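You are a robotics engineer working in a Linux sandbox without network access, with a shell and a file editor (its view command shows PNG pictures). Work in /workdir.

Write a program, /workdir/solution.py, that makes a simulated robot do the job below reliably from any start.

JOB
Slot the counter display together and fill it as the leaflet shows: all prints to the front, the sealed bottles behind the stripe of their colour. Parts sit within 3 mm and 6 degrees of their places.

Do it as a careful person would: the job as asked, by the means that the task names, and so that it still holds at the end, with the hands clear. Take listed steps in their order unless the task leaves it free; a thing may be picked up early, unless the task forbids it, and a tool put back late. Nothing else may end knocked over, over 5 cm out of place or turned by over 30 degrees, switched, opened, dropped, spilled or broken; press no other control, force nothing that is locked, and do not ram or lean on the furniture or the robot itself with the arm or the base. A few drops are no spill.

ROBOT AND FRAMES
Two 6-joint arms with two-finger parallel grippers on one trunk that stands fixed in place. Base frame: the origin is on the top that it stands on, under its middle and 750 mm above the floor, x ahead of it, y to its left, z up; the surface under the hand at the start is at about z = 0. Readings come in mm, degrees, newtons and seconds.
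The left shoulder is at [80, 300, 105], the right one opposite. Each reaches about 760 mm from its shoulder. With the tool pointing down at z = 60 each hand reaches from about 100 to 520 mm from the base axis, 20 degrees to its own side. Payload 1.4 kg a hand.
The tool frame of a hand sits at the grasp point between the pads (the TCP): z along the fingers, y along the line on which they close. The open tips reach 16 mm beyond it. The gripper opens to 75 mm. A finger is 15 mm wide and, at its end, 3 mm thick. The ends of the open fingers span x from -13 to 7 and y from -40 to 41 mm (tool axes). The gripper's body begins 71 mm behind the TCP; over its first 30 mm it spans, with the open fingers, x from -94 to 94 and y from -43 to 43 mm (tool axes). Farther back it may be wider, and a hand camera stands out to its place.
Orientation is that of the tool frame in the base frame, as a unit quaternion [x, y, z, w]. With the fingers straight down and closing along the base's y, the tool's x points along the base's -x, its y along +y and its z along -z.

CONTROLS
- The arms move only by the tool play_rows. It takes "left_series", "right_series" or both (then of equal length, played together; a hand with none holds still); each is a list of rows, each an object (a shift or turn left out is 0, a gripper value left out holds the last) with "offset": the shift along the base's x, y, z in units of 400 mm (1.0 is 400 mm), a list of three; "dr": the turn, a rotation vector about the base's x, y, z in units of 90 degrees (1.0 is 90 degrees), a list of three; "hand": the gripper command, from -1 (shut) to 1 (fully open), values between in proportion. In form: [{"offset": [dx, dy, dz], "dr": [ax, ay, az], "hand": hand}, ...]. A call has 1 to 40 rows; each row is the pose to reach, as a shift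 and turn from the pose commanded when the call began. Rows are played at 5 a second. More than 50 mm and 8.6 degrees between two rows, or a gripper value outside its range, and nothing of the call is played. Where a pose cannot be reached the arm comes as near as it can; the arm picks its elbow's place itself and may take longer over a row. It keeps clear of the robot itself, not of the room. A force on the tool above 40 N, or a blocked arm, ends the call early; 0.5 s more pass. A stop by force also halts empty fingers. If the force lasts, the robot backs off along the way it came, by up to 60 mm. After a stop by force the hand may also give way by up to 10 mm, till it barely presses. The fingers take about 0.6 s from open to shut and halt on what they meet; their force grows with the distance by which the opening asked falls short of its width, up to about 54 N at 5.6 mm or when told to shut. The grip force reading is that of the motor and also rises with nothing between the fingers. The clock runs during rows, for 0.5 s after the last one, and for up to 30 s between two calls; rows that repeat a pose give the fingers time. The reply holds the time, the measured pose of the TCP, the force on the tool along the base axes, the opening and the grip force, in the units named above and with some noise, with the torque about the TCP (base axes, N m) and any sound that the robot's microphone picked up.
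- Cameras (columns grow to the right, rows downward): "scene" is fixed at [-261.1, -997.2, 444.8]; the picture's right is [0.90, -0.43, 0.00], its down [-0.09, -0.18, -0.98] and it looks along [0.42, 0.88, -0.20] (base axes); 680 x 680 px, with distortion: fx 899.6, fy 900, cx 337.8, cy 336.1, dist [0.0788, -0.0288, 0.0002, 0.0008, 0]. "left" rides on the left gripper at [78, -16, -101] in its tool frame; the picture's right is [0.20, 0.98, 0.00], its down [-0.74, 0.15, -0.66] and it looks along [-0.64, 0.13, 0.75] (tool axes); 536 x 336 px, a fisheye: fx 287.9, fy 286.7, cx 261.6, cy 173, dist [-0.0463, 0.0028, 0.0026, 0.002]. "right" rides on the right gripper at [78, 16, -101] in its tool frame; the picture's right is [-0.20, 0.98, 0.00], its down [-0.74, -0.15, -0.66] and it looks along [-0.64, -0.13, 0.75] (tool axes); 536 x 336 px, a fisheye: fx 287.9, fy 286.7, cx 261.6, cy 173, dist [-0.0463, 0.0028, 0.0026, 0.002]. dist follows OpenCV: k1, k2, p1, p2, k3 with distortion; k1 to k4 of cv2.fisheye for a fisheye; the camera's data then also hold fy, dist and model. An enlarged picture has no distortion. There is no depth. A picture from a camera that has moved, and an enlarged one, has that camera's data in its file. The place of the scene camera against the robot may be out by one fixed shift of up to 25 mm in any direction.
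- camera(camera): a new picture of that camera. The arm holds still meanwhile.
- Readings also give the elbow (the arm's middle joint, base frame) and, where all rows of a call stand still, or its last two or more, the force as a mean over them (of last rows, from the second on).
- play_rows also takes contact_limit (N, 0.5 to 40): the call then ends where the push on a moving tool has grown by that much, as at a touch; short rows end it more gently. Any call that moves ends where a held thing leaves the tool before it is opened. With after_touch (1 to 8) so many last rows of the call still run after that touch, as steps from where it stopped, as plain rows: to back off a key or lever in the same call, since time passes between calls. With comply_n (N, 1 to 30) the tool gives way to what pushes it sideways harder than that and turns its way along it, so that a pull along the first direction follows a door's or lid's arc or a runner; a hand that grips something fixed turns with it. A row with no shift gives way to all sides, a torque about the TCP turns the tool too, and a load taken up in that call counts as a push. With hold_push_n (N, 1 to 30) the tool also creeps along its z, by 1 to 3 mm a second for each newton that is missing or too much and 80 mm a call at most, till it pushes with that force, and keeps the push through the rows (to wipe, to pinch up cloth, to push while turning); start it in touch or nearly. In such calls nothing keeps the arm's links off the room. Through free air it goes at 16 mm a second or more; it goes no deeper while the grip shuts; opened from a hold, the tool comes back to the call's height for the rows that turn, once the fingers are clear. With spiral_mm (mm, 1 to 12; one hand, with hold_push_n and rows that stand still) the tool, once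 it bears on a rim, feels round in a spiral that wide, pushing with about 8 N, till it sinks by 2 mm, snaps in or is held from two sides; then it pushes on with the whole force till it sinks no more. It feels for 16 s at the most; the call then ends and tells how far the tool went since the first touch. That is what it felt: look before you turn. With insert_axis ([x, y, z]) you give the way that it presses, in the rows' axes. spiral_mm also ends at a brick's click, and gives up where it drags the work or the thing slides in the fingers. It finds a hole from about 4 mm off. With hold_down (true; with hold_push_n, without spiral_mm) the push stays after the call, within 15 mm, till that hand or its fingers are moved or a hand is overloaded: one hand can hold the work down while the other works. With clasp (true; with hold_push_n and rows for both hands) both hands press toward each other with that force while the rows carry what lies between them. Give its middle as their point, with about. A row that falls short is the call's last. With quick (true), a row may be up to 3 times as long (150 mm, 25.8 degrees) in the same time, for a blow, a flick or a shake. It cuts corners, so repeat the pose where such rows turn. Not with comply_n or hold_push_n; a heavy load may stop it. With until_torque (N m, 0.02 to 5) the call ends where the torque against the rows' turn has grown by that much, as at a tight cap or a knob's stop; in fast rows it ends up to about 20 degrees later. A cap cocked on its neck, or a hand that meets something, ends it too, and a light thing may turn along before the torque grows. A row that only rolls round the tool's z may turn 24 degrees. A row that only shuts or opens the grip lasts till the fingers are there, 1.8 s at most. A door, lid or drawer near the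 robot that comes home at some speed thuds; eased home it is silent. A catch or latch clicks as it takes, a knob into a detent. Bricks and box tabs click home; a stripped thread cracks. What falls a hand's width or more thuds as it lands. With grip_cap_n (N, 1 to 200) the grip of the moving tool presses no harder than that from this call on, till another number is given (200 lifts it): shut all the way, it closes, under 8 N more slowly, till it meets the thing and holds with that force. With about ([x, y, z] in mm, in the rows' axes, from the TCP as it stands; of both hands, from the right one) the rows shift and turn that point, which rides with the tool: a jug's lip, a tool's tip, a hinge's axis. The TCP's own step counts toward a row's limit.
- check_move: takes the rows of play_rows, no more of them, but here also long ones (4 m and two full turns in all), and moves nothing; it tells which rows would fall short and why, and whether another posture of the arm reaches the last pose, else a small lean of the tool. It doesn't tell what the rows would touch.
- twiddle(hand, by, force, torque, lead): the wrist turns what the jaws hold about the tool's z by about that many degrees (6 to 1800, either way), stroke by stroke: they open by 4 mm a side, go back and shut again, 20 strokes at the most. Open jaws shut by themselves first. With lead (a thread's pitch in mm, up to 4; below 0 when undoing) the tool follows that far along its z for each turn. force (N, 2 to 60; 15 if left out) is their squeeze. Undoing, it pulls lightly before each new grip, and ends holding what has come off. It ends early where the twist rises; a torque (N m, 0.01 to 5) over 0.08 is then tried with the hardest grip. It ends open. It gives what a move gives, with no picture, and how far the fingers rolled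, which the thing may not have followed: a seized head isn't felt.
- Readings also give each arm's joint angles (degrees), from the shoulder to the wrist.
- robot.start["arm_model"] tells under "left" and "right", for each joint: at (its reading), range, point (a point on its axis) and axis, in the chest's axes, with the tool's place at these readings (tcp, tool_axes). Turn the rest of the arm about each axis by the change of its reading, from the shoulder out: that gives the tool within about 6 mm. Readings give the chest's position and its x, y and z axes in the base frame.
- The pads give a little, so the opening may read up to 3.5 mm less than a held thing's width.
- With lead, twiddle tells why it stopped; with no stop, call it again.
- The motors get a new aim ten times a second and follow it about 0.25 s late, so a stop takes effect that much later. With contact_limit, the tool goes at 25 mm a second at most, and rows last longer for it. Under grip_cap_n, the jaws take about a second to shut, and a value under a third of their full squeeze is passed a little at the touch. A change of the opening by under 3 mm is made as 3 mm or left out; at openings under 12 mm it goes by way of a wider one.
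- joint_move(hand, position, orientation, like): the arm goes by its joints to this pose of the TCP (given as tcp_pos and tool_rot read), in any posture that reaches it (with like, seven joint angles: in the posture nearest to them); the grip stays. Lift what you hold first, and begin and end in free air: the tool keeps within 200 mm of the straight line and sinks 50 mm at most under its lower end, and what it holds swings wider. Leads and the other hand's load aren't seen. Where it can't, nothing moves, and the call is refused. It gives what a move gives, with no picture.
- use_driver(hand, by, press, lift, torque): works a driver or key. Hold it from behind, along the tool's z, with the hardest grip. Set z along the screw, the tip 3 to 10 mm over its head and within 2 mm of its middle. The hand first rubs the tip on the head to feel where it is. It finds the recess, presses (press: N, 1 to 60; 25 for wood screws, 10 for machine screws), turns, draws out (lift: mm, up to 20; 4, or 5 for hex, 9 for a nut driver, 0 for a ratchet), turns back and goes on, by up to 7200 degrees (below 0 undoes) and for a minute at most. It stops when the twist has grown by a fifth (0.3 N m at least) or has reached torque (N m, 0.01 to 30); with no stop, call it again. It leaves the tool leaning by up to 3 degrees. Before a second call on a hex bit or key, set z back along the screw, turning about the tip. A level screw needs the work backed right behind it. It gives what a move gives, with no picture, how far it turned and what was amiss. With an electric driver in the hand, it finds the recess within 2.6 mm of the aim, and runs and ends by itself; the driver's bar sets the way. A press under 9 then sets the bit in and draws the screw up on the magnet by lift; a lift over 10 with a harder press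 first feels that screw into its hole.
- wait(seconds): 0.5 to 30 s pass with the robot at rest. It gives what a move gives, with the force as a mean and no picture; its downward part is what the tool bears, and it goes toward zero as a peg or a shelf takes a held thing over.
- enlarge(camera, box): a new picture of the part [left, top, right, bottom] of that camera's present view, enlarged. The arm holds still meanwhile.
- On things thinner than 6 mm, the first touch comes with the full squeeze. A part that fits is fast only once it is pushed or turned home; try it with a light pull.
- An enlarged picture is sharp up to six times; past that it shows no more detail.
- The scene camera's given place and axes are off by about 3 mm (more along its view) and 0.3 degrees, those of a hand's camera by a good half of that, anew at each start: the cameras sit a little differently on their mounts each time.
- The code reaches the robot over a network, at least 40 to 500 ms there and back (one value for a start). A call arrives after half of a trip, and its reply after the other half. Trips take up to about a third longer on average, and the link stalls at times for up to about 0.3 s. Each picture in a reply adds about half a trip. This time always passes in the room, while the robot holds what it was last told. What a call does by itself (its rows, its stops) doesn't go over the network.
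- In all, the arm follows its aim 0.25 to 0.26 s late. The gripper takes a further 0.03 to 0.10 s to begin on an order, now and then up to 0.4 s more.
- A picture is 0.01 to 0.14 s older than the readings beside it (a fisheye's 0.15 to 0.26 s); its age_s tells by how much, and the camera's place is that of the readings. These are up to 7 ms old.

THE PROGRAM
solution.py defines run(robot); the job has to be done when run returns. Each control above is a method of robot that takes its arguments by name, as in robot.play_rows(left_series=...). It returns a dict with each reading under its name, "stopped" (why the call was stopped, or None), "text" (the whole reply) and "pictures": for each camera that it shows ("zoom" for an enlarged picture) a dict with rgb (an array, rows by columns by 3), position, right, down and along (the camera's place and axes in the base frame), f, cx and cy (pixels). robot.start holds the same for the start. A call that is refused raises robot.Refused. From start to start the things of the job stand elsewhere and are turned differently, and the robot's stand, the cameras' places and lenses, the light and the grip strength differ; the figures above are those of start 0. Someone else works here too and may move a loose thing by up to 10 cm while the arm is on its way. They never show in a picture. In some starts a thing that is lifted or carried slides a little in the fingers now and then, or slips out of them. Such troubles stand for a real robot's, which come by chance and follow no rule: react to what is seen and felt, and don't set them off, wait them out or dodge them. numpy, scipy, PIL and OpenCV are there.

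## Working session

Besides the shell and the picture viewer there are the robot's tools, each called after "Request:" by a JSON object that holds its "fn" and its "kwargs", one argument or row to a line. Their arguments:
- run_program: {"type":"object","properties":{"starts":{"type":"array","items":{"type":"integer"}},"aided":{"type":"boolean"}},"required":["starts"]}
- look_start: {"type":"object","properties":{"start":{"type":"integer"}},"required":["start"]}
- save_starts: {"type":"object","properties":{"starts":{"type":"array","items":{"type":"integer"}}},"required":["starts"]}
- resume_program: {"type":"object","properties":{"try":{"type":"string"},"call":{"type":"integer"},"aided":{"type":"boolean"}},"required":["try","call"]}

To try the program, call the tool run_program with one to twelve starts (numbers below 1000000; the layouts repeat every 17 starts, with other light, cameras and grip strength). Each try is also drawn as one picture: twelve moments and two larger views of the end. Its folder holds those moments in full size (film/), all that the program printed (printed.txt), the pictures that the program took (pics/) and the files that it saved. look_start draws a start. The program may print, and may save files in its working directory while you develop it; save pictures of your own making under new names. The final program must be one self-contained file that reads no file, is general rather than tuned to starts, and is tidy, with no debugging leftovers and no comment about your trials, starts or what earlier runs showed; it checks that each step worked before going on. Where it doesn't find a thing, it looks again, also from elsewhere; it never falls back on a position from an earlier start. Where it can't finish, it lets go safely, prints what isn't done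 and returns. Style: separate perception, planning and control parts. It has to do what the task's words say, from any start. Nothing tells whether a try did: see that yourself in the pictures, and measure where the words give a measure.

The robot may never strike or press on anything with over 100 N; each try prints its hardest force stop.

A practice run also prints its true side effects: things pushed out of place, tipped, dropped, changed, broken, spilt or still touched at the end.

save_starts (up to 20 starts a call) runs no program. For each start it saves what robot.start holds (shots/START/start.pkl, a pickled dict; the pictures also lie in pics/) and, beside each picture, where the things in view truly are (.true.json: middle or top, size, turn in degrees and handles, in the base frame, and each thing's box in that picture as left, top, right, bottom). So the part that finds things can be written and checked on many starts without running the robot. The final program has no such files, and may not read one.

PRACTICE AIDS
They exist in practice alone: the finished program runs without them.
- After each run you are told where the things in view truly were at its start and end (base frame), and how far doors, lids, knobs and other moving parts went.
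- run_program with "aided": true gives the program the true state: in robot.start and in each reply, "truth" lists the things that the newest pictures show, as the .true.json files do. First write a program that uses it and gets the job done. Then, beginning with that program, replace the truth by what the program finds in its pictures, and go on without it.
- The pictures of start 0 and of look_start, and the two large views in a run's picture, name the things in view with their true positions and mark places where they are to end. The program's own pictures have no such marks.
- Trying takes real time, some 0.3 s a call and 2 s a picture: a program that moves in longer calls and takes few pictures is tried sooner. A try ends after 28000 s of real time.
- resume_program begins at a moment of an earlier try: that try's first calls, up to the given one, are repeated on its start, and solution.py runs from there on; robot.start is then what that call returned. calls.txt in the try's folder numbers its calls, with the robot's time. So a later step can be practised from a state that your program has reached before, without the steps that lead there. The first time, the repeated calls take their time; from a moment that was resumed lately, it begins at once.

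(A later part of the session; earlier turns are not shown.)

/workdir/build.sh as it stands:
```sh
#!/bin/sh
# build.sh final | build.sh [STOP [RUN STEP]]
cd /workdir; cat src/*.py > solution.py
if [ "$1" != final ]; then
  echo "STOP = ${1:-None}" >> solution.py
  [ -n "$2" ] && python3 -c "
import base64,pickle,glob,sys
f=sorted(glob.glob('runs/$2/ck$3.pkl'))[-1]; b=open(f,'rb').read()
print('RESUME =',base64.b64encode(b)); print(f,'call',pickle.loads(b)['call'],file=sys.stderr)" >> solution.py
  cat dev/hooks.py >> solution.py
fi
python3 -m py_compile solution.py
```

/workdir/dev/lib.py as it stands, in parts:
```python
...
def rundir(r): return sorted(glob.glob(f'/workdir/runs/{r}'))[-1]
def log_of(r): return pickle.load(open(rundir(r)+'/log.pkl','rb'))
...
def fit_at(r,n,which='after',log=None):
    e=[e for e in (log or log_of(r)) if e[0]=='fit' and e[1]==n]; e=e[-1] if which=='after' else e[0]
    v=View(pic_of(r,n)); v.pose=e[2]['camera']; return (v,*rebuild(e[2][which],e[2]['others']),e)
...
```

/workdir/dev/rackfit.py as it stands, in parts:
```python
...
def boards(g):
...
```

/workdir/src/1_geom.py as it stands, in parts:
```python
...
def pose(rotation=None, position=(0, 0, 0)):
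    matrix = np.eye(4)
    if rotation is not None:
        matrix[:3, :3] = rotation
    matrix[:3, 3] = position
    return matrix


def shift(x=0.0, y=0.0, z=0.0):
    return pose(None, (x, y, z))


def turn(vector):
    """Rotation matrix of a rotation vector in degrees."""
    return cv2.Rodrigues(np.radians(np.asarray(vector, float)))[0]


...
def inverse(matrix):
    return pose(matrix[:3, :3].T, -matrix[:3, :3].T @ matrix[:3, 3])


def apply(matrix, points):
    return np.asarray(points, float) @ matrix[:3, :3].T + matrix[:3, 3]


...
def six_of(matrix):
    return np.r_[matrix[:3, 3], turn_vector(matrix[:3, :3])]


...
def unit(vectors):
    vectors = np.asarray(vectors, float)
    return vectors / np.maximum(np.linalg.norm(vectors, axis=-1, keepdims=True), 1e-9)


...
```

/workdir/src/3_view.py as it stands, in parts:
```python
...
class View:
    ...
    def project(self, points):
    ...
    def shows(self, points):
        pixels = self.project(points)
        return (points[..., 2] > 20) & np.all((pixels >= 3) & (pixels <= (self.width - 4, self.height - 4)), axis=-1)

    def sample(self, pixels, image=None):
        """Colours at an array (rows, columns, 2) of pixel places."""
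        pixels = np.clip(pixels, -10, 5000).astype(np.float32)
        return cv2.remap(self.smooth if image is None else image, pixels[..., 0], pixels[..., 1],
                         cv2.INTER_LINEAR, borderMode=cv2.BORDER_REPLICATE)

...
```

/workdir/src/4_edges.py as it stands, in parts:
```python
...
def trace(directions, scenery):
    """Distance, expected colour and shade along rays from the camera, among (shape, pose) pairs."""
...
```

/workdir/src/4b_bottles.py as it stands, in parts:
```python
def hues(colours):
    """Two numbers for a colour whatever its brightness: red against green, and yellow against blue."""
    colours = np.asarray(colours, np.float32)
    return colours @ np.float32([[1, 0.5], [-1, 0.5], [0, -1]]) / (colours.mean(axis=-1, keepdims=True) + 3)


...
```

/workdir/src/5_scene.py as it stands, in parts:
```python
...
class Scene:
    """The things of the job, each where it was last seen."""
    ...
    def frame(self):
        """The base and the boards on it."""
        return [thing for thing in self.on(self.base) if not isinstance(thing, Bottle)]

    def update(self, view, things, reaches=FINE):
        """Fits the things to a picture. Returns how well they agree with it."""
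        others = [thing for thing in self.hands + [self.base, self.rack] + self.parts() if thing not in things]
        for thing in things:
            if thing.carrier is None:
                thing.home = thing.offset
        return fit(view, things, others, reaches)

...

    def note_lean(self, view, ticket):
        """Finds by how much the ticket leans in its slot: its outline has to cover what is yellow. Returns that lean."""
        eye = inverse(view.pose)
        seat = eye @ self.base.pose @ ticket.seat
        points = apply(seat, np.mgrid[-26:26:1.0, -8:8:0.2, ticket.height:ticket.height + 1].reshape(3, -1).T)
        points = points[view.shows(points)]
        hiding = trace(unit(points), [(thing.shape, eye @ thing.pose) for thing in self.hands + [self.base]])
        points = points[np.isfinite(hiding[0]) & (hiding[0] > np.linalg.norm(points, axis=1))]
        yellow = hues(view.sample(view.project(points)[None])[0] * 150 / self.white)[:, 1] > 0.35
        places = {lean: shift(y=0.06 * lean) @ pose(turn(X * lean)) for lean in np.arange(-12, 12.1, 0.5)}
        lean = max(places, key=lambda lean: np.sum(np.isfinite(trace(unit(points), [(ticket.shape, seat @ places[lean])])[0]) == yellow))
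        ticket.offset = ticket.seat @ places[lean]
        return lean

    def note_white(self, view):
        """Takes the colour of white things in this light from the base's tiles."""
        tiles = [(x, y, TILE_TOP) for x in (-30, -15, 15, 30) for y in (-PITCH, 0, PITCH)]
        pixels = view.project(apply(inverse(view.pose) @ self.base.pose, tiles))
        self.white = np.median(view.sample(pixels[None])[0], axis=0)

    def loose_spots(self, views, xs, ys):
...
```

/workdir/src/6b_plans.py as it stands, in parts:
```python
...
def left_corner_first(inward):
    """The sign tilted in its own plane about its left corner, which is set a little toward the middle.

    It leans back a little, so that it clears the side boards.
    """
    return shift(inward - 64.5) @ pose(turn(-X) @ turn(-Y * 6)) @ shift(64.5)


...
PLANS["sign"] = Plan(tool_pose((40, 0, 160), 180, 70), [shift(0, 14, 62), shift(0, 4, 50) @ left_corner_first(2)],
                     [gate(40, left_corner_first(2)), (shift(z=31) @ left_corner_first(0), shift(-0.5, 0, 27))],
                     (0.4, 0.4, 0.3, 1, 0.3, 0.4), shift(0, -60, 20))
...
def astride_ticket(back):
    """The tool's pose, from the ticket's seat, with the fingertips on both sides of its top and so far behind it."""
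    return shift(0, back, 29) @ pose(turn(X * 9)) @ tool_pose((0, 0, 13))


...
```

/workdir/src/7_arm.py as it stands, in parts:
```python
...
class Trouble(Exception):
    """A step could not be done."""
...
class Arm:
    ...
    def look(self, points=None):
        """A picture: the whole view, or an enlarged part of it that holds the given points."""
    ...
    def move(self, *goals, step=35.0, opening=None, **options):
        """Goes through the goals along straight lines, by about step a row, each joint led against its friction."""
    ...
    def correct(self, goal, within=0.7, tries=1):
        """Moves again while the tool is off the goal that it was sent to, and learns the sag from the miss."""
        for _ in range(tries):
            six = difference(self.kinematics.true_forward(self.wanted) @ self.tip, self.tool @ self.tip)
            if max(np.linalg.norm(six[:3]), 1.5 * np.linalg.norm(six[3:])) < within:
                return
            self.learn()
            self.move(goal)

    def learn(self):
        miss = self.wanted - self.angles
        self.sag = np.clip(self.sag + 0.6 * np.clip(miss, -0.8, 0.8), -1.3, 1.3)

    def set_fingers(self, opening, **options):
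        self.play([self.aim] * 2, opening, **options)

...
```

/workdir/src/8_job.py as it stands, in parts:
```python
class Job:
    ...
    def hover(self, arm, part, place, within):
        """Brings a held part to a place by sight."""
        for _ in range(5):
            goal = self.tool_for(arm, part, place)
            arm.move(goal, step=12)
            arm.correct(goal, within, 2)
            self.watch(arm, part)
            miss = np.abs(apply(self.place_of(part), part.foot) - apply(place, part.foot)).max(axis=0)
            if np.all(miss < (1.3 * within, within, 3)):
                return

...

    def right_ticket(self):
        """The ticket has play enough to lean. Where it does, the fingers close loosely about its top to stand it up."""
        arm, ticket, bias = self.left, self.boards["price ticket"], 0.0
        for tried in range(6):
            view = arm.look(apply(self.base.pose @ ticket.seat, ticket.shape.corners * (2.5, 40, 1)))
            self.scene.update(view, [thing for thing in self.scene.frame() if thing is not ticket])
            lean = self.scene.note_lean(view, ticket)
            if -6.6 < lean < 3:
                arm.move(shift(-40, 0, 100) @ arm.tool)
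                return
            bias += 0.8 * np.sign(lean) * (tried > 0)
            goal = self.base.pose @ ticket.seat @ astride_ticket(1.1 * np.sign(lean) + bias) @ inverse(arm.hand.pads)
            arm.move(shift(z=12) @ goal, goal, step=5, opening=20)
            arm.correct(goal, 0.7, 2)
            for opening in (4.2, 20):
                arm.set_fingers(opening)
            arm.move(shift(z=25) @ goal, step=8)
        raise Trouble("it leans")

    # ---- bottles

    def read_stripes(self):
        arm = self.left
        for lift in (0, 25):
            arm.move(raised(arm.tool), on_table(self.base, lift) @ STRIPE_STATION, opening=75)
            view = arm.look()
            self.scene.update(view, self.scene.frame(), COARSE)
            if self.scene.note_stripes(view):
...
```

```bash
cd /workdir && python3 - <<'E'
def sub(p,a,b):
    s=open(p).read(); assert s.count(a)==1,(p,a,s.count(a)); open(p,'w').write(s.replace(a,b))
s=open('src/5_scene.py').read(); a=s.index('    def note_lean('); b=s.index('    def note_white(')
s=s[:a]+'''    def note_lean(self, view, ticket):
        """Finds by how much the ticket leans to the front: its outline has to cover what is yellow. Returns that lean."""
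        eye = inverse(view.pose)
        seat = eye @ self.base.pose @ ticket.seat
        points = apply(seat, np.mgrid[-26:26:2.0, -9:9:0.15, ticket.height:ticket.height + 1].reshape(3, -1).T)
        points = points[view.shows(points)]
        behind = trace(unit(points), [(thing.shape, eye @ thing.pose) for thing in self.hands + [self.base]])[0]
        free = np.isfinite(behind) & (behind > np.linalg.norm(points, axis=1))
        yellow = hues(view.sample(view.project(points)[None])[0] * 150 / self.white)[:, 1] > 0.35

        def match(lean, foot):
            covered = trace(unit(points), [(ticket.shape, seat @ shift(y=foot) @ pose(turn(X * lean)))])[0] < behind
            return np.sum((covered == yellow)[free])

        _, lean, foot = max((match(lean, foot), lean, foot) for lean in np.arange(-12, 12.1, 0.5)
                            for foot in 0.05 * lean + np.array([-0.4, 0, 0.4]))
        ticket.offset = ticket.seat @ shift(y=foot) @ pose(turn(X * lean))
        return lean

'''+s[b:]
open('src/5_scene.py','w').write(s)
s=open('src/8_job.py').read(); a=s.index('    def right_ticket('); b=s.index('    # ---- bottles')
s=s[:a]+'''    def right_ticket(self):
        """The ticket has play enough to lean. Where it does, the fingers close loosely about its top to stand it up."""
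        arm, ticket, bias = self.left, self.boards["price ticket"], 0.0
        for tried in range(7):
            seat = self.base.pose @ ticket.seat
            arm.move(shift(z=10) @ arm.tool, seat @ shift(0, -28, 25) @ astride_ticket(0), step=10, opening=20)
            view = arm.look(apply(seat, ticket.shape.corners * (2.5, 40, 1)))
            self.scene.update(view, [thing for thing in self.scene.frame() if thing is not ticket])
            lean = self.scene.note_lean(view, ticket)
            if abs(lean) <= 5:
                arm.move(shift(-20, 0, 100) @ arm.tool)
                return
            bias += 0.7 * np.sign(lean) * (tried > 0)
            goal = self.base.pose @ ticket.seat @ astride_ticket(0.9 * np.sign(lean) + bias) @ inverse(arm.hand.pads)
            arm.move(shift(z=14) @ goal, goal, step=5)
            arm.correct(goal, 0.7, 2)
            for opening in (4.2, 20):
                arm.set_fingers(opening)
        raise Trouble("it leans")

'''+s[b:]
open('src/8_job.py','w').write(s)
sub('src/8_job.py','(1.3 * within, within, 3)','(1.3 * within, within, 5)')
sub('src/6b_plans.py','(shift(z=31) @ left_corner_first(0), shift(-0.5, 0, 27))','(shift(z=32) @ left_corner_first(0.6), shift(-0.5, 0, 27))')
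sub('src/7_arm.py','''                return
            self.learn()
            self.move(goal)
''','''                return
            sag, before = self.sag, self.tool
            self.learn()
            self.move(goal)
            if np.linalg.norm((self.tool - before)[:3, 3]) < 0.15 * (np.linalg.norm(six[:3]) - 1):
                self.sag = sag       # the tool is held up by something
                return
''')
E
cd dev; python3 - <<'E'
from lib import *
for r,ns in (('024_start2',(524,530)),):
  L=log_of(r); ck=pickle.load(open(sorted(glob.glob(rundir(r)+'/ck*.pkl'))[-1],'rb'))
  for n in ns:
    v,T,O,e=fit_at(r,n,log=L); sc=Scene([o for o in O if o.name=='gripper']); sc.white=ck['white']; sc.base=T[0]; tk=sc.boards['price ticket']
    import time; t=time.time(); print(n,sc.note_lean(v,tk),six_of(inverse(tk.seat)@tk.offset),time.time()-t)
E
cd ..; ./build.sh
```

```text
524 5.5 [ 0.   -0.12  0.    5.5   0.    0.  ] 0.1925339698791504
530 -5.5 [ 0.    0.12  0.   -5.5   0.    0.  ] 0.19116687774658203
```

Request:
{"fn": "run_program", "kwargs": {
  "starts": [1,13,14,15,16,17,21,24,25,27,28,29],
  "aided": true
}}

```text
start 1: the program ran to its end; ended at 690 s after 446 calls; force stops 0; side effects: none; picture: runs/025_start1/film.png
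truly, at the start (base frame, mm): price ticket middle [234.0, 40.0, 24.0], turned -90.0 degrees; short divider middle [266.0, 40.0, 33.0], turned -90.0 degrees; short divider middle [300.0, 40.0, 33.0], turned -90.0 degrees; long divider middle [335.0, 40.0, 33.0], turned -90.0 degrees; striped front board middle [369.0, 40.0, 34.0], turned -90.0 degrees; sloped side board middle [403.0, 40.0, 51.0], turned -90.0 degrees; sloped side board middle [437.0, 40.0, 51.0], turned -90.0 degrees; tall sign board middle [474.0, 40.0, 101.0], turned -90.0 degrees; sealed lemon spray middle [413.0, 478.0, 64.0], turned -5.0 degrees; sealed mint spray middle [282.0, 489.0, 64.0], turned 45.0 degrees; sealed rose spray middle [396.0, 405.0, 64.0], turned 89.0 degrees; sealed lemon spray middle [322.0, 411.0, 64.0], turned -25.0 degrees; sealed mint spray middle [411.0, 326.0, 60.0], turned 114.0 degrees; sealed rose spray middle [348.0, 483.0, 64.0], turned -115.0 degrees; dust cap middle [395.0, -248.0, 112.0], turned 40.0 degrees; black spray button middle [395.0, -248.0, 113.0], slid to -0.0 (shut 0.0, open 6.0)
truly, at the end (base frame, mm): price ticket middle [228.0, 40.0, 24.0], turned -90.0 degrees; short divider middle [294.0, 224.0, 57.0], turned 6.0 degrees; short divider middle [318.0, 262.0, 52.0], turned 0.0 degrees; long divider middle [311.0, 239.0, 34.0], turned -90.0 degrees; striped front board middle [238.0, 245.0, 38.0], turned -86.0 degrees; sloped side board middle [293.0, 308.0, 55.0], turned 0.0 degrees; sloped side board middle [294.0, 171.0, 55.0], turned 0.0 degrees; tall sign board middle [473.0, 39.0, 100.0], turned -90.0 degrees; sealed lemon spray middle [413.0, 478.0, 64.0], turned -5.0 degrees; sealed mint spray middle [282.0, 489.0, 64.0],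 turned 45.0 degrees; sealed rose spray middle [396.0, 405.0, 64.0], turned 89.0 degrees; sealed lemon spray middle [322.0, 411.0, 64.0], turned -25.0 degrees; sealed mint spray middle [411.0, 326.0, 60.0], turned 114.0 degrees; sealed rose spray middle [348.0, 483.0, 64.0], turned -115.0 degrees; dust cap middle [472.0, -277.0, 112.0], turned -70.0 degrees; white spray button middle [472.0, -277.0, 113.0], slid to -0.0 (shut 0.0, open 6.0)
truly, parts that move: black spray button slides from 0 (shut) to 6 (open) mm: -0 at the start, -0 to -0 on the way, -0 at the end; white spray button slides from 0 (shut) to 6 (open) mm: -0 at the start, -0 to -0 on the way, -0 at the end; pink spray button slides from 0 (shut) to 6 (open) mm: -0 at the start, -0 to -0 on the way, -0 at the end
Could not fit the front board: it does not sit in its place.
Not done: fit the front board; fill the back right cell; fill the back middle cell; fill the back left cell; fill the front right cell; fill the front middle cell; fill the front left cell; fit the sign; fit the price ticket; stand the price ticket upright

start 13: the program ran to its end; ended at 739 s after 516 calls; force stops 0; side effects: none; picture: runs/025_start13/film.png
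truly, at the start (base frame, mm): price ticket middle [234.0, 40.0, 24.0], turned -90.0 degrees; short divider middle [266.0, 40.0, 33.0], turned -90.0 degrees; short divider middle [300.0, 40.0, 33.0], turned -90.0 degrees; long divider middle [335.0, 40.0, 33.0], turned -90.0 degrees; striped front board middle [369.0, 40.0, 34.0], turned -90.0 degrees; sloped side board middle [403.0, 40.0, 51.0], turned -90.0 degrees; sloped side board middle [437.0, 40.0, 51.0], turned -90.0 degrees; tall sign board middle [474.0, 40.0, 101.0], turned -90.0 degrees; sealed lemon spray middle [388.0, 476.0, 64.0], turned -3.0 degrees; sealed mint spray middle [256.0, 483.0, 64.0], turned 47.0 degrees; sealed rose spray middle [318.0, 414.0, 64.0], turned 97.0 degrees; sealed lemon spray middle [252.0, 417.0, 64.0], turned 147.0 degrees; sealed mint spray middle [431.0, 331.0, 60.0], turned 128.0 degrees; sealed rose spray middle [322.0, 480.0, 64.0], turned -113.0 degrees; dust cap middle [395.0, -248.0, 112.0], turned 40.0 degrees; black spray button middle [395.0, -248.0, 113.0], slid to -0.0 (shut 0.0, open 6.0)
truly, at the end (base frame, mm): price ticket middle [223.0, 240.0, 28.0], turned -90.0 degrees; short divider middle [293.0, 217.0, 37.0], turned 0.0 degrees; short divider middle [293.0, 262.0, 37.0], turned 0.0 degrees; long divider middle [293.0, 239.0, 37.0], turned -90.0 degrees; striped front board middle [248.0, 240.0, 38.0], turned -90.0 degrees; sloped side board middle [293.0, 308.0, 55.0], turned 0.0 degrees; sloped side board middle [293.0, 172.0, 55.0], turned 0.0 degrees; tall sign board middle [338.0, 240.0, 105.0], turned -90.0 degrees; sealed lemon spray middle [270.0, 284.0, 80.0], turned -1.0 degrees; sealed mint spray middle [270.0, 239.0, 80.0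], turned 0.0 degrees; sealed rose spray middle [270.0, 195.0, 80.0], turned 1.0 degrees; sealed lemon spray middle [314.0, 284.0, 80.0], turned 179.0 degrees; sealed mint spray middle [315.0, 240.0, 80.0], turned 180.0 degrees; sealed rose spray middle [315.0, 194.0, 80.0], turned -179.0 degrees; dust cap middle [395.0, -248.0, 112.0], turned 40.0 degrees; black spray button middle [395.0, -248.0, 113.0], slid to -0.0 (shut 0.0, open 6.0)
truly, parts that move: black spray button slides from 0 (shut) to 6 (open) mm: -0 at the start, -0 to -0 on the way, -0 at the end; white spray button slides from 0 (shut) to 6 (open) mm: -0 at the start, -0 to -0 on the way, -0 at the end
The display is put together and filled.

start 14: the program ran to its end; ended at 791 s after 553 calls; force stops 0; side effects: none; picture: runs/025_start14/film.png
truly, at the start (base frame, mm): price ticket middle [234.0, 40.0, 24.0], turned -90.0 degrees; short divider middle [266.0, 40.0, 33.0], turned -90.0 degrees; short divider middle [300.0, 40.0, 33.0], turned -90.0 degrees; long divider middle [335.0, 40.0, 33.0], turned -90.0 degrees; striped front board middle [369.0, 40.0, 34.0], turned -90.0 degrees; sloped side board middle [403.0, 40.0, 51.0], turned -90.0 degrees; sloped side board middle [437.0, 40.0, 51.0], turned -90.0 degrees; tall sign board middle [474.0, 40.0, 101.0], turned -90.0 degrees; sealed lemon spray middle [431.0, 462.0, 64.0], turned -9.0 degrees; sealed mint spray middle [301.0, 484.0, 64.0], turned 41.0 degrees; sealed rose spray middle [355.0, 408.0, 64.0], turned 91.0 degrees; sealed lemon spray middle [290.0, 419.0, 64.0], turned 141.0 degrees; sealed mint spray middle [416.0, 339.0, 60.0], turned -77.0 degrees; sealed rose spray middle [366.0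, 473.0, 64.0], turned -119.0 degrees; dust cap middle [395.0, -248.0, 112.0], turned 40.0 degrees; black spray button middle [395.0, -248.0, 113.0], slid to -0.0 (shut 0.0, open 6.0)
truly, at the end (base frame, mm): price ticket middle [223.0, 240.0, 28.0], turned -90.0 degrees; short divider middle [293.0, 217.0, 37.0], turned 0.0 degrees; short divider middle [293.0, 263.0, 37.0], turned 0.0 degrees; long divider middle [293.0, 240.0, 37.0], turned -90.0 degrees; striped front board middle [248.0, 240.0, 38.0], turned -90.0 degrees; sloped side board middle [293.0, 308.0, 55.0], turned 0.0 degrees; sloped side board middle [293.0, 172.0, 55.0], turned 0.0 degrees; tall sign board middle [339.0, 240.0, 105.0], turned -90.0 degrees; sealed lemon spray middle [270.0, 285.0, 80.0], turned -1.0 degrees; sealed mint spray middle [271.0, 240.0, 80.0], turned 0.0 degrees; sealed rose spray middle [270.0, 195.0, 80.0], turned 1.0 degrees; sealed lemon spray middle [314.0, 285.0, 80.0], turned 179.0 degrees; sealed mint spray middle [316.0, 239.0, 80.0], turned 0.0 degrees; sealed rose spray middle [315.0, 195.0, 80.0], turned -180.0 degrees; dust cap middle [395.0, -248.0, 112.0], turned 40.0 degrees; black spray button middle [395.0, -248.0, 113.0], slid to -0.0 (shut 0.0, open 6.0)
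truly, parts that move: black spray button slides from 0 (shut) to 6 (open) mm: -0 at the start, -0 to -0 on the way, -0 at the end; white spray button slides from 0 (shut) to 6 (open) mm: -0 at the start, -0 to -0 on the way, -0 at the end
The display is put together and filled.

start 15: the program ran to its end; ended at 940 s after 531 calls; force stops 0; side effects: none; picture: runs/025_start15/film.png
truly, at the start (base frame, mm): price ticket middle [234.0, 40.0, 24.0], turned -90.0 degrees; short divider middle [266.0, 40.0, 33.0], turned -90.0 degrees; short divider middle [300.0, 40.0, 33.0], turned -90.0 degrees; long divider middle [335.0, 40.0, 33.0], turned -90.0 degrees; striped front board middle [369.0, 40.0, 34.0], turned -90.0 degrees; sloped side board middle [403.0, 40.0, 51.0], turned -90.0 degrees; sloped side board middle [437.0, 40.0, 51.0], turned -90.0 degrees; tall sign board middle [474.0, 40.0, 101.0], turned -90.0 degrees; sealed lemon spray middle [431.0, 494.0, 64.0], turned 4.0 degrees; sealed mint spray middle [300.0, 485.0, 64.0], turned 54.0 degrees; sealed rose spray middle [370.0, 424.0, 64.0], turned 104.0 degrees; sealed lemon spray middle [453.0, 335.0, 60.0], turned -35.0 degrees; sealed mint spray middle [436.0, 428.0, 64.0], turned -156.0 degrees; sealed rose spray middle [366.0, 489.0, 64.0], turned -106.0 degrees; dust cap middle [395.0, -248.0, 112.0], turned 40.0 degrees; black spray button middle [395.0, -248.0, 113.0], slid to -0.0 (shut 0.0, open 6.0)
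truly, at the end (base frame, mm): price ticket middle [223.0, 240.0, 28.0], turned -90.0 degrees; short divider middle [293.0, 218.0, 37.0], turned 0.0 degrees; short divider middle [293.0, 262.0, 37.0], turned 0.0 degrees; long divider middle [294.0, 240.0, 37.0], turned -90.0 degrees; striped front board middle [248.0, 240.0, 38.0], turned -90.0 degrees; sloped side board middle [293.0, 308.0, 55.0], turned 0.0 degrees; sloped side board middle [293.0, 172.0, 55.0], turned 0.0 degrees; tall sign board middle [339.0, 240.0, 105.0], turned -90.0 degrees; sealed lemon spray middle [272.0, 285.0, 80.0], turned -1.0 degrees; sealed mint spray middle [271.0, 240.0, 80.0], turned -1.0 degrees; sealed rose spray middle [316.0, 195.0, 80.0], turned 1.0 degrees; sealed lemon spray middle [316.0, 285.0, 80.0], turned -1.0 degrees; sealed mint spray middle [316.0, 240.0, 80.0], turned 180.0 degrees; sealed rose spray middle [271.0, 195.0, 80.0], turned -179.0 degrees; dust cap middle [395.0, -248.0, 112.0], turned 40.0 degrees; white spray button middle [472.0, -277.0, 113.0], slid to -0.0 (shut 0.0, open 6.0)
truly, parts that move: black spray button slides from 0 (shut) to 6 (open) mm: -0 at the start, -0 to -0 on the way, -0 at the end; white spray button slides from 0 (shut) to 6 (open) mm: -0 at the start, -0 to -0 on the way, -0 at the end
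The display is put together and filled.

start 16: the program ran to its end; ended at 803 s after 584 calls; force stops 0; side effects: none; picture: runs/025_start16/film.png
truly, at the start (base frame, mm): price ticket middle [234.0, 40.0, 24.0], turned -90.0 degrees; short divider middle [266.0, 40.0, 33.0], turned -90.0 degrees; short divider middle [300.0, 40.0, 33.0], turned -90.0 degrees; long divider middle [335.0, 40.0, 33.0], turned -90.0 degrees; striped front board middle [369.0, 40.0, 34.0], turned -90.0 degrees; sloped side board middle [403.0, 40.0, 51.0], turned -90.0 degrees; sloped side board middle [437.0, 40.0, 51.0], turned -90.0 degrees; tall sign board middle [474.0, 40.0, 101.0], turned -90.0 degrees; sealed lemon spray middle [384.0, 482.0, 64.0], turned 0.0 degrees; sealed mint spray middle [252.0, 482.0, 64.0], turned 50.0 degrees; sealed rose spray middle [318.0, 416.0, 64.0], turned 100.0 degrees; sealed lemon spray middle [430.0, 334.0, 60.0], turned 18.0 degrees; sealed mint spray middle [463.0, 453.0, 60.0], turned 174.0 degrees; sealed rose spray middle [318.0, 482.0, 64.0], turned -110.0 degrees; dust cap middle [395.0, -248.0, 112.0], turned 40.0 degrees; black spray button middle [395.0, -248.0, 113.0], slid to -0.0 (shut 0.0, open 6.0)
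truly, at the end (base frame, mm): price ticket middle [221.0, 240.0, 28.0], turned -90.0 degrees; short divider middle [293.0, 218.0, 37.0], turned 0.0 degrees; short divider middle [293.0, 262.0, 37.0], turned 0.0 degrees; long divider middle [293.0, 240.0, 37.0], turned -90.0 degrees; striped front board middle [248.0, 240.0, 38.0], turned -90.0 degrees; sloped side board middle [293.0, 308.0, 55.0], turned 0.0 degrees; sloped side board middle [293.0, 172.0, 55.0], turned 0.0 degrees; tall sign board middle [338.0, 240.0, 105.0], turned -90.0 degrees; sealed lemon spray middle [271.0, 285.0, 80.0], turned -1.0 degrees; sealed mint spray middle [315.0, 239.0, 80.0], turned 0.0 degrees; sealed rose spray middle [270.0, 196.0, 80.0], turned -179.0 degrees; sealed lemon spray middle [314.0, 284.0, 80.0], turned -1.0 degrees; sealed mint spray middle [272.0, 239.0, 80.0], turned 180.0 degrees; sealed rose spray middle [316.0, 194.0, 80.0], turned -179.0 degrees; dust cap middle [395.0, -248.0, 112.0], turned 40.0 degrees; black spray button middle [395.0, -248.0, 113.0], slid to -0.0 (shut 0.0, open 6.0)
truly, parts that move: black spray button slides from 0 (shut) to 6 (open) mm: -0 at the start, -0 to -0 on the way, -0 at the end; white spray button slides from 0 (shut) to 6 (open) mm: -0 at the start, -0 to -0 on the way, -0 at the end; pink spray button slides from 0 (shut) to 6 (open) mm: -0 at the start, -0 to -0 on the way, -0 at the end
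The display is put together and filled.

start 17: the program ran to its end; ended at 1103 s after 827 calls; force stops 0; side effects: none; picture: runs/025_start17/film.png
truly, at the start (base frame, mm): price ticket middle [234.0, 40.0, 24.0], turned -90.0 degrees; short divider middle [266.0, 40.0, 33.0], turned -90.0 degrees; short divider middle [300.0, 40.0, 33.0], turned -90.0 degrees; long divider middle [335.0, 40.0, 33.0], turned -90.0 degrees; striped front board middle [369.0, 40.0, 34.0], turned -90.0 degrees; sloped side board middle [403.0, 40.0, 51.0], turned -90.0 degrees; sloped side board middle [437.0, 40.0, 51.0], turned -90.0 degrees; tall sign board middle [474.0, 40.0, 101.0], turned -90.0 degrees; sealed lemon spray middle [402.0, 499.0, 64.0], turned 8.0 degrees; sealed mint spray middle [271.0, 480.0, 64.0], turned 58.0 degrees; sealed rose spray middle [346.0, 425.0, 64.0], turned 108.0 degrees; sealed lemon spray middle [281.0, 415.0, 64.0], turned 158.0 degrees; sealed mint spray middle [411.0, 434.0, 64.0], turned -152.0 degrees; sealed rose spray middle [337.0, 490.0, 64.0], turned -102.0 degrees; dust cap middle [395.0, -248.0, 112.0], turned 40.0 degrees; black spray button middle [395.0, -248.0, 113.0], slid to -0.0 (shut 0.0, open 6.0)
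truly, at the end (base frame, mm): price ticket middle [223.0, 240.0, 28.0], turned -90.0 degrees; short divider middle [292.0, 217.0, 37.0], turned 0.0 degrees; short divider middle [292.0, 262.0, 37.0], turned 0.0 degrees; long divider middle [292.0, 239.0, 37.0], turned -90.0 degrees; striped front board middle [248.0, 240.0, 38.0], turned -90.0 degrees; sloped side board middle [293.0, 308.0, 55.0], turned 0.0 degrees; sloped side board middle [293.0, 172.0, 55.0], turned 0.0 degrees; tall sign board middle [337.0, 240.0, 105.0], turned -90.0 degrees; sealed lemon spray middle [313.0, 285.0, 80.0], turned 0.0 degrees; sealed mint spray middle [269.0, 239.0, 80.0], turned 0.0 degrees; sealed rose spray middle [315.0, 195.0, 80.0], turned 1.0 degrees; sealed lemon spray middle [270.0, 285.0, 80.0], turned 179.0 degrees; sealed mint spray middle [314.0, 238.0, 80.0], turned -179.0 degrees; sealed rose spray middle [269.0, 195.0, 80.0], turned -179.0 degrees; dust cap middle [395.0, -248.0, 112.0], turned 40.0 degrees; black spray button middle [395.0, -248.0, 113.0], slid to -0.0 (shut 0.0, open 6.0)
truly, parts that move: black spray button slides from 0 (shut) to 6 (open) mm: -0 at the start, -0 to -0 on the way, -0 at the end
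The display is put together and filled.

start 21: the simulator could not run this start; take another

start 24: the program ran to its end; ended at 798 s after 496 calls; force stops 0; side effects: none; picture: runs/025_start24/film.png
truly, at the start (base frame, mm): price ticket middle [234.0, 40.0, 24.0], turned -90.0 degrees; short divider middle [266.0, 40.0, 33.0], turned -90.0 degrees; short divider middle [300.0, 40.0, 33.0], turned -90.0 degrees; long divider middle [335.0, 40.0, 33.0], turned -90.0 degrees; striped front board middle [369.0, 40.0, 34.0], turned -90.0 degrees; sloped side board middle [403.0, 40.0, 51.0], turned -90.0 degrees; sloped side board middle [437.0, 40.0, 51.0], turned -90.0 degrees; tall sign board middle [474.0, 40.0, 101.0], turned -90.0 degrees; sealed lemon spray middle [369.0, 497.0, 64.0], turned 6.0 degrees; sealed mint spray middle [238.0, 484.0, 64.0], turned 56.0 degrees; sealed rose spray middle [441.0, 331.0, 60.0], turned 147.0 degrees; sealed lemon spray middle [276.0, 409.0, 64.0], turned 37.0 degrees; sealed mint spray middle [376.0, 432.0, 64.0], turned -154.0 degrees; sealed rose spray middle [303.0, 490.0, 64.0], turned -104.0 degrees; dust cap middle [395.0, -248.0, 112.0], turned 40.0 degrees; black spray button middle [395.0, -248.0, 113.0], slid to -0.0 (shut 0.0, open 6.0)
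truly, at the end (base frame, mm): price ticket middle [223.0, 240.0, 28.0], turned -90.0 degrees; short divider middle [293.0, 217.0, 37.0], turned 0.0 degrees; short divider middle [293.0, 262.0, 37.0], turned 0.0 degrees; long divider middle [293.0, 240.0, 37.0], turned -90.0 degrees; striped front board middle [248.0, 241.0, 38.0], turned -90.0 degrees; sloped side board middle [293.0, 308.0, 55.0], turned 0.0 degrees; sloped side board middle [293.0, 172.0, 55.0], turned 0.0 degrees; tall sign board middle [339.0, 240.0, 105.0], turned -90.0 degrees; sealed lemon spray middle [270.0, 285.0, 80.0], turned -1.0 degrees; sealed mint spray middle [271.0, 241.0, 80.0], turned 0.0 degrees; sealed rose spray middle [270.0, 195.0, 80.0], turned -180.0 degrees; sealed lemon spray middle [316.0, 285.0, 80.0], turned -1.0 degrees; sealed mint spray middle [314.0, 240.0, 80.0], turned -180.0 degrees; sealed rose spray middle [315.0, 196.0, 80.0], turned -179.0 degrees; dust cap middle [395.0, -248.0, 112.0], turned 40.0 degrees; black spray button middle [395.0, -248.0, 113.0], slid to -0.0 (shut 0.0, open 6.0)
truly, parts that move: black spray button slides from 0 (shut) to 6 (open) mm: -0 at the start, -0 to -0 on the way, -0 at the end; white spray button slides from 0 (shut) to 6 (open) mm: -0 at the start, -0 to -0 on the way, -0 at the end
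The display is put together and filled.

start 25: the program ran to its end; ended at 777 s after 553 calls; force stops 0; side effects: none; picture: runs/025_start25/film.png
truly, at the start (base frame, mm): price ticket middle [234.0, 40.0, 24.0], turned -90.0 degrees; short divider middle [266.0, 40.0, 33.0], turned -90.0 degrees; short divider middle [300.0, 40.0, 33.0], turned -90.0 degrees; long divider middle [335.0, 40.0, 33.0], turned -90.0 degrees; striped front board middle [369.0, 40.0, 34.0], turned -90.0 degrees; sloped side board middle [403.0, 40.0, 51.0], turned -90.0 degrees; sloped side board middle [437.0, 40.0, 51.0], turned -90.0 degrees; tall sign board middle [474.0, 40.0, 101.0], turned -90.0 degrees; sealed lemon spray middle [372.0, 463.0, 64.0], turned 0.0 degrees; sealed mint spray middle [240.0, 462.0, 64.0], turned 50.0 degrees; sealed rose spray middle [306.0, 397.0, 64.0], turned 100.0 degrees; sealed lemon spray middle [240.0, 396.0, 64.0], turned 150.0 degrees; sealed mint spray middle [461.0, 337.0, 60.0], turned 129.0 degrees; sealed rose spray middle [306.0, 463.0, 64.0], turned -110.0 degrees; dust cap middle [395.0, -248.0, 112.0], turned 40.0 degrees; black spray button middle [395.0, -248.0, 113.0], slid to -0.0 (shut 0.0, open 6.0)
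truly, at the end (base frame, mm): price ticket middle [223.0, 241.0, 28.0], turned -90.0 degrees; short divider middle [293.0, 217.0, 37.0], turned 0.0 degrees; short divider middle [293.0, 263.0, 37.0], turned 0.0 degrees; long divider middle [293.0, 240.0, 37.0], turned -90.0 degrees; striped front board middle [248.0, 240.0, 38.0], turned -90.0 degrees; sloped side board middle [293.0, 308.0, 55.0], turned 0.0 degrees; sloped side board middle [293.0, 172.0, 55.0], turned 0.0 degrees; tall sign board middle [337.0, 240.0, 105.0], turned -90.0 degrees; sealed lemon spray middle [271.0, 285.0, 80.0], turned -1.0 degrees; sealed mint spray middle [271.0, 240.0, 80.0], turned -1.0 degrees; sealed rose spray middle [271.0, 196.0, 80.0], turned 1.0 degrees; sealed lemon spray middle [315.0, 284.0, 80.0], turned 179.0 degrees; sealed mint spray middle [316.0, 238.0, 80.0], turned 178.0 degrees; sealed rose spray middle [316.0, 195.0, 80.0], turned -180.0 degrees; dust cap middle [395.0, -248.0, 112.0], turned 40.0 degrees; black spray button middle [395.0, -248.0, 113.0], slid to -0.0 (shut 0.0, open 6.0)
truly, parts that move: black spray button slides from 0 (shut) to 6 (open) mm: -0 at the start, -0 to -0 on the way, -0 at the end; white spray button slides from 0 (shut) to 6 (open) mm: -0 at the start, -0 to -0 on the way, -0 at the end
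The display is put together and filled.

start 27: the program ran to its end; ended at 796 s after 499 calls; force stops 0; side effects: none; picture: runs/025_start27/film.png
truly, at the start (base frame, mm): price ticket middle [234.0, 40.0, 24.0], turned -90.0 degrees; short divider middle [266.0, 40.0, 33.0], turned -90.0 degrees; short divider middle [300.0, 40.0, 33.0], turned -90.0 degrees; long divider middle [335.0, 40.0, 33.0], turned -90.0 degrees; striped front board middle [369.0, 40.0, 34.0], turned -90.0 degrees; sloped side board middle [403.0, 40.0, 51.0], turned -90.0 degrees; sloped side board middle [437.0, 40.0, 51.0], turned -90.0 degrees; tall sign board middle [474.0, 40.0, 101.0], turned -90.0 degrees; sealed lemon spray middle [379.0, 480.0, 64.0], turned -6.0 degrees; sealed mint spray middle [247.0, 493.0, 64.0], turned 44.0 degrees; sealed rose spray middle [378.0, 406.0, 64.0], turned 156.0 degrees; sealed lemon spray middle [255.0, 421.0, 64.0], turned -140.0 degrees; sealed mint spray middle [461.0, 327.0, 60.0], turned -147.0 degrees; sealed rose spray middle [313.0, 487.0, 64.0], turned -116.0 degrees; dust cap middle [395.0, -248.0, 112.0], turned 40.0 degrees; black spray button middle [395.0, -248.0, 113.0], slid to -0.0 (shut 0.0, open 6.0)
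truly, at the end (base frame, mm): price ticket middle [223.0, 241.0, 28.0], turned -90.0 degrees; short divider middle [293.0, 217.0, 37.0], turned 0.0 degrees; short divider middle [293.0, 262.0, 37.0], turned 0.0 degrees; long divider middle [293.0, 240.0, 37.0], turned -90.0 degrees; striped front board middle [248.0, 240.0, 38.0], turned -90.0 degrees; sloped side board middle [294.0, 308.0, 55.0], turned 0.0 degrees; sloped side board middle [294.0, 172.0, 55.0], turned 0.0 degrees; tall sign board middle [337.0, 240.0, 105.0], turned -90.0 degrees; sealed lemon spray middle [315.0, 285.0, 80.0], turned -1.0 degrees; sealed mint spray middle [269.0, 241.0, 80.0], turned 0.0 degrees; sealed rose spray middle [315.0, 195.0, 80.0], turned -179.0 degrees; sealed lemon spray middle [270.0, 286.0, 80.0], turned 179.0 degrees; sealed mint spray middle [316.0, 239.0, 80.0], turned 179.0 degrees; sealed rose spray middle [270.0, 194.0, 80.0], turned -179.0 degrees; dust cap middle [395.0, -248.0, 112.0], turned 40.0 degrees; black spray button middle [395.0, -248.0, 113.0], slid to -0.0 (shut 0.0, open 6.0)
truly, parts that move: black spray button slides from 0 (shut) to 6 (open) mm: -0 at the start, -0 to -0 on the way, -0 at the end
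The display is put together and filled.

start 28: the program ran to its end; ended at 969 s after 726 calls; force stops 0; side effects: none; picture: runs/025_start28/film.png
truly, at the start (base frame, mm): price ticket middle [234.0, 40.0, 24.0], turned -90.0 degrees; short divider middle [266.0, 40.0, 33.0], turned -90.0 degrees; short divider middle [300.0, 40.0, 33.0], turned -90.0 degrees; long divider middle [335.0, 40.0, 33.0], turned -90.0 degrees; striped front board middle [369.0, 40.0, 34.0], turned -90.0 degrees; sloped side board middle [403.0, 40.0, 51.0], turned -90.0 degrees; sloped side board middle [437.0, 40.0, 51.0], turned -90.0 degrees; tall sign board middle [474.0, 40.0, 101.0], turned -90.0 degrees; sealed lemon spray middle [416.0, 473.0, 64.0], turned -4.0 degrees; sealed mint spray middle [284.0, 481.0, 64.0], turned 46.0 degrees; sealed rose spray middle [345.0, 411.0, 64.0], turned 96.0 degrees; sealed lemon spray middle [280.0, 416.0, 64.0], turned 146.0 degrees; sealed mint spray middle [411.0, 407.0, 64.0], turned -164.0 degrees; sealed rose spray middle [350.0, 477.0, 64.0], turned -114.0 degrees; dust cap middle [395.0, -248.0, 112.0], turned 40.0 degrees; black spray button middle [395.0, -248.0, 113.0], slid to -0.0 (shut 0.0, open 6.0)
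truly, at the end (base frame, mm): price ticket middle [223.0, 240.0, 28.0], turned -90.0 degrees; short divider middle [292.0, 217.0, 37.0], turned 0.0 degrees; short divider middle [293.0, 263.0, 37.0], turned 0.0 degrees; long divider middle [293.0, 240.0, 37.0], turned -90.0 degrees; striped front board middle [248.0, 240.0, 38.0], turned -90.0 degrees; sloped side board middle [293.0, 308.0, 55.0], turned 0.0 degrees; sloped side board middle [293.0, 172.0, 55.0], turned 0.0 degrees; tall sign board middle [337.0, 240.0, 105.0], turned -90.0 degrees; sealed lemon spray middle [316.0, 284.0, 80.0], turned -2.0 degrees; sealed mint spray middle [269.0, 242.0, 80.0], turned 0.0 degrees; sealed rose spray middle [270.0, 194.0, 80.0], turned 1.0 degrees; sealed lemon spray middle [271.0, 285.0, 80.0], turned 179.0 degrees; sealed mint spray middle [315.0, 239.0, 80.0], turned -180.0 degrees; sealed rose spray middle [315.0, 194.0, 80.0], turned 180.0 degrees; dust cap middle [395.0, -248.0, 112.0], turned 40.0 degrees; black spray button middle [395.0, -248.0, 113.0], slid to -0.0 (shut 0.0, open 6.0)
truly, parts that move: black spray button slides from 0 (shut) to 6 (open) mm: -0 at the start, -0 to -0 on the way, -0 at the end
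The display is put together and filled.

start 29: the program ran to its end; ended at 1050 s after 607 calls; force stops 0; side effects: none; picture: runs/025_start29/film.png
truly, at the start (base frame, mm): price ticket middle [234.0, 40.0, 24.0], turned -90.0 degrees; short divider middle [266.0, 40.0, 33.0], turned -90.0 degrees; short divider middle [300.0, 40.0, 33.0], turned -90.0 degrees; long divider middle [335.0, 40.0, 33.0], turned -90.0 degrees; striped front board middle [369.0, 40.0, 34.0], turned -90.0 degrees; sloped side board middle [403.0, 40.0, 51.0], turned -90.0 degrees; sloped side board middle [437.0, 40.0, 51.0], turned -90.0 degrees; tall sign board middle [474.0, 40.0, 101.0], turned -90.0 degrees; sealed lemon spray middle [415.0, 487.0, 64.0], turned 6.0 degrees; sealed mint spray middle [284.0, 474.0, 64.0], turned 56.0 degrees; sealed rose spray middle [356.0, 415.0, 64.0], turned 106.0 degrees; sealed lemon spray middle [290.0, 408.0, 64.0], turned 156.0 degrees; sealed mint spray middle [422.0, 421.0, 64.0], turned -154.0 degrees; sealed rose spray middle [349.0, 481.0, 64.0], turned -104.0 degrees; dust cap middle [395.0, -248.0, 112.0], turned 40.0 degrees; black spray button middle [395.0, -248.0, 113.0], slid to -0.0 (shut 0.0, open 6.0)
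truly, at the end (base frame, mm): price ticket middle [223.0, 240.0, 28.0], turned -90.0 degrees; short divider middle [292.0, 217.0, 37.0], turned 0.0 degrees; short divider middle [292.0, 262.0, 37.0], turned 0.0 degrees; long divider middle [292.0, 239.0, 37.0], turned -90.0 degrees; striped front board middle [247.0, 240.0, 38.0], turned -90.0 degrees; sloped side board middle [293.0, 308.0, 55.0], turned 0.0 degrees; sloped side board middle [294.0, 171.0, 55.0], turned 0.0 degrees; tall sign board middle [339.0, 240.0, 105.0], turned -90.0 degrees; sealed lemon spray middle [271.0, 286.0, 80.0], turned -1.0 degrees; sealed mint spray middle [270.0, 240.0, 80.0], turned 1.0 degrees; sealed rose spray middle [315.0, 194.0, 80.0], turned 1.0 degrees; sealed lemon spray middle [314.0, 285.0, 80.0], turned 179.0 degrees; sealed mint spray middle [313.0, 238.0, 80.0], turned -180.0 degrees; sealed rose spray middle [271.0, 196.0, 80.0], turned -179.0 degrees; dust cap middle [395.0, -248.0, 112.0], turned 40.0 degrees; black spray button middle [395.0, -248.0, 113.0], slid to -0.0 (shut 0.0, open 6.0)
truly, parts that move: black spray button slides from 0 (shut) to 6 (open) mm: -0 at the start, -0 to -0 on the way, -0 at the end; white spray button slides from 0 (shut) to 6 (open) mm: -0 at the start, -0 to -0 on the way, -0 at the end
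The display is put together and filled.
```

```bash
cd /workdir; cat dev/rep.py | head -40; cd dev; python3 rep.py 025 | cut -c1-260
```

```text
import sys,glob,re,os,json
# one short report per try
for d in sorted(glob.glob('/workdir/runs/%s_start*'%sys.argv[1]),key=lambda d:int(d.split('start')[-1])):
    if not os.path.exists(d+'/trace.txt'): print(d,'no trace'); continue
    T=open(d+'/trace.txt').read().split('\n')
    g=[l.split()[1:] for l in T if l.startswith('  GATE')]
    ev=[l.strip()[:150] for l in T if re.search('TROUBLE|STOPPED|NOTE|Error|FIND .* False|stripes False',l)]
    print(os.path.basename(d),[l for l in T if l.startswith('END')],'| long gates',' '.join('%s%s:%s'%(a[0],a[1],a[3]) for a in g if int(a[3])>22),'| lean',[l.split()[1] for l in T if 'LEAN' in l],'| finds',sum(l.startswith('  bottles') for l in T))
    for e in ev[:8]: print('    ',e)
025_start1 ['END call 446 t 690.3 cpu 113.618180938'] | long gates rsd25:34 rsd8:37 | lean [] | finds 0
     TROUBLE 316 Trouble('it does not enter its slot')
     TROUBLE 436 Stuck('it does not sit in its place')
025_start13 ['END call 516 t 738.6 cpu 132.551108198'] | long gates  | lean ['8.5', '8.0', '9.0', '-5.0'] | finds 1
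025_start14 ['END call 553 t 791.2 cpu 133.766662838'] | long gates  | lean ['8.5', '-7.5', '8.0', '-5.0'] | finds 1
025_start15 ['END call 531 t 939.7 cpu 142.334331279'] | long gates rsd8:56 | lean ['8.0', '-4.0'] | finds 1
025_start16 ['END call 584 t 802.9 cpu 161.220180106'] | long gates  | lean ['9.5', '-5.5', '4.5'] | finds 2
     TROUBLE 24 Moved('the rack is not where it was')
025_start17 ['END call 827 t 1102.8 cpu 191.600748983'] | long gates  | lean ['9.0', '9.5', '-2.5'] | finds 15
     TROUBLE 422 Trouble('no lemon bottle is found')
     TROUBLE 512 Trouble('no lemon bottle is found')
     TROUBLE 708 Trouble('no lemon bottle is found')
025_start24 ['END call 496 t 798.3 cpu 131.539091994'] | long gates  | lean ['8.5', '-4.0'] | finds 1
025_start25 ['END call 553 t 777.0 cpu 154.609793873'] | long gates lsd25:30 sign47:30 | lean ['9.5', '-4.0'] | finds 1
025_start27 ['END call 499 t 795.5 cpu 130.301172116'] | long gates  | lean ['9.5', '-3.5'] | finds 1
025_start28 ['END call 726 t 968.9 cpu 210.292034474'] | long gates lsd8:47 sign37:28 | lean ['8.0', '-4.5'] | finds 2
     FIND near base False [293.1 239.1   0.    0.    0.    0.7]
     TROUBLE 626 Trouble('it does not enter its slot')
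025_start29 ['END call 607 t 1050.1 cpu 165.355283838'] | long gates  | lean ['8.0', '-4.0'] | finds 1
     FIND near base False [293.  236.8   0.    0.    0.   -2.6]
     TROUBLE 291 Trouble('it does not enter its slot')
```

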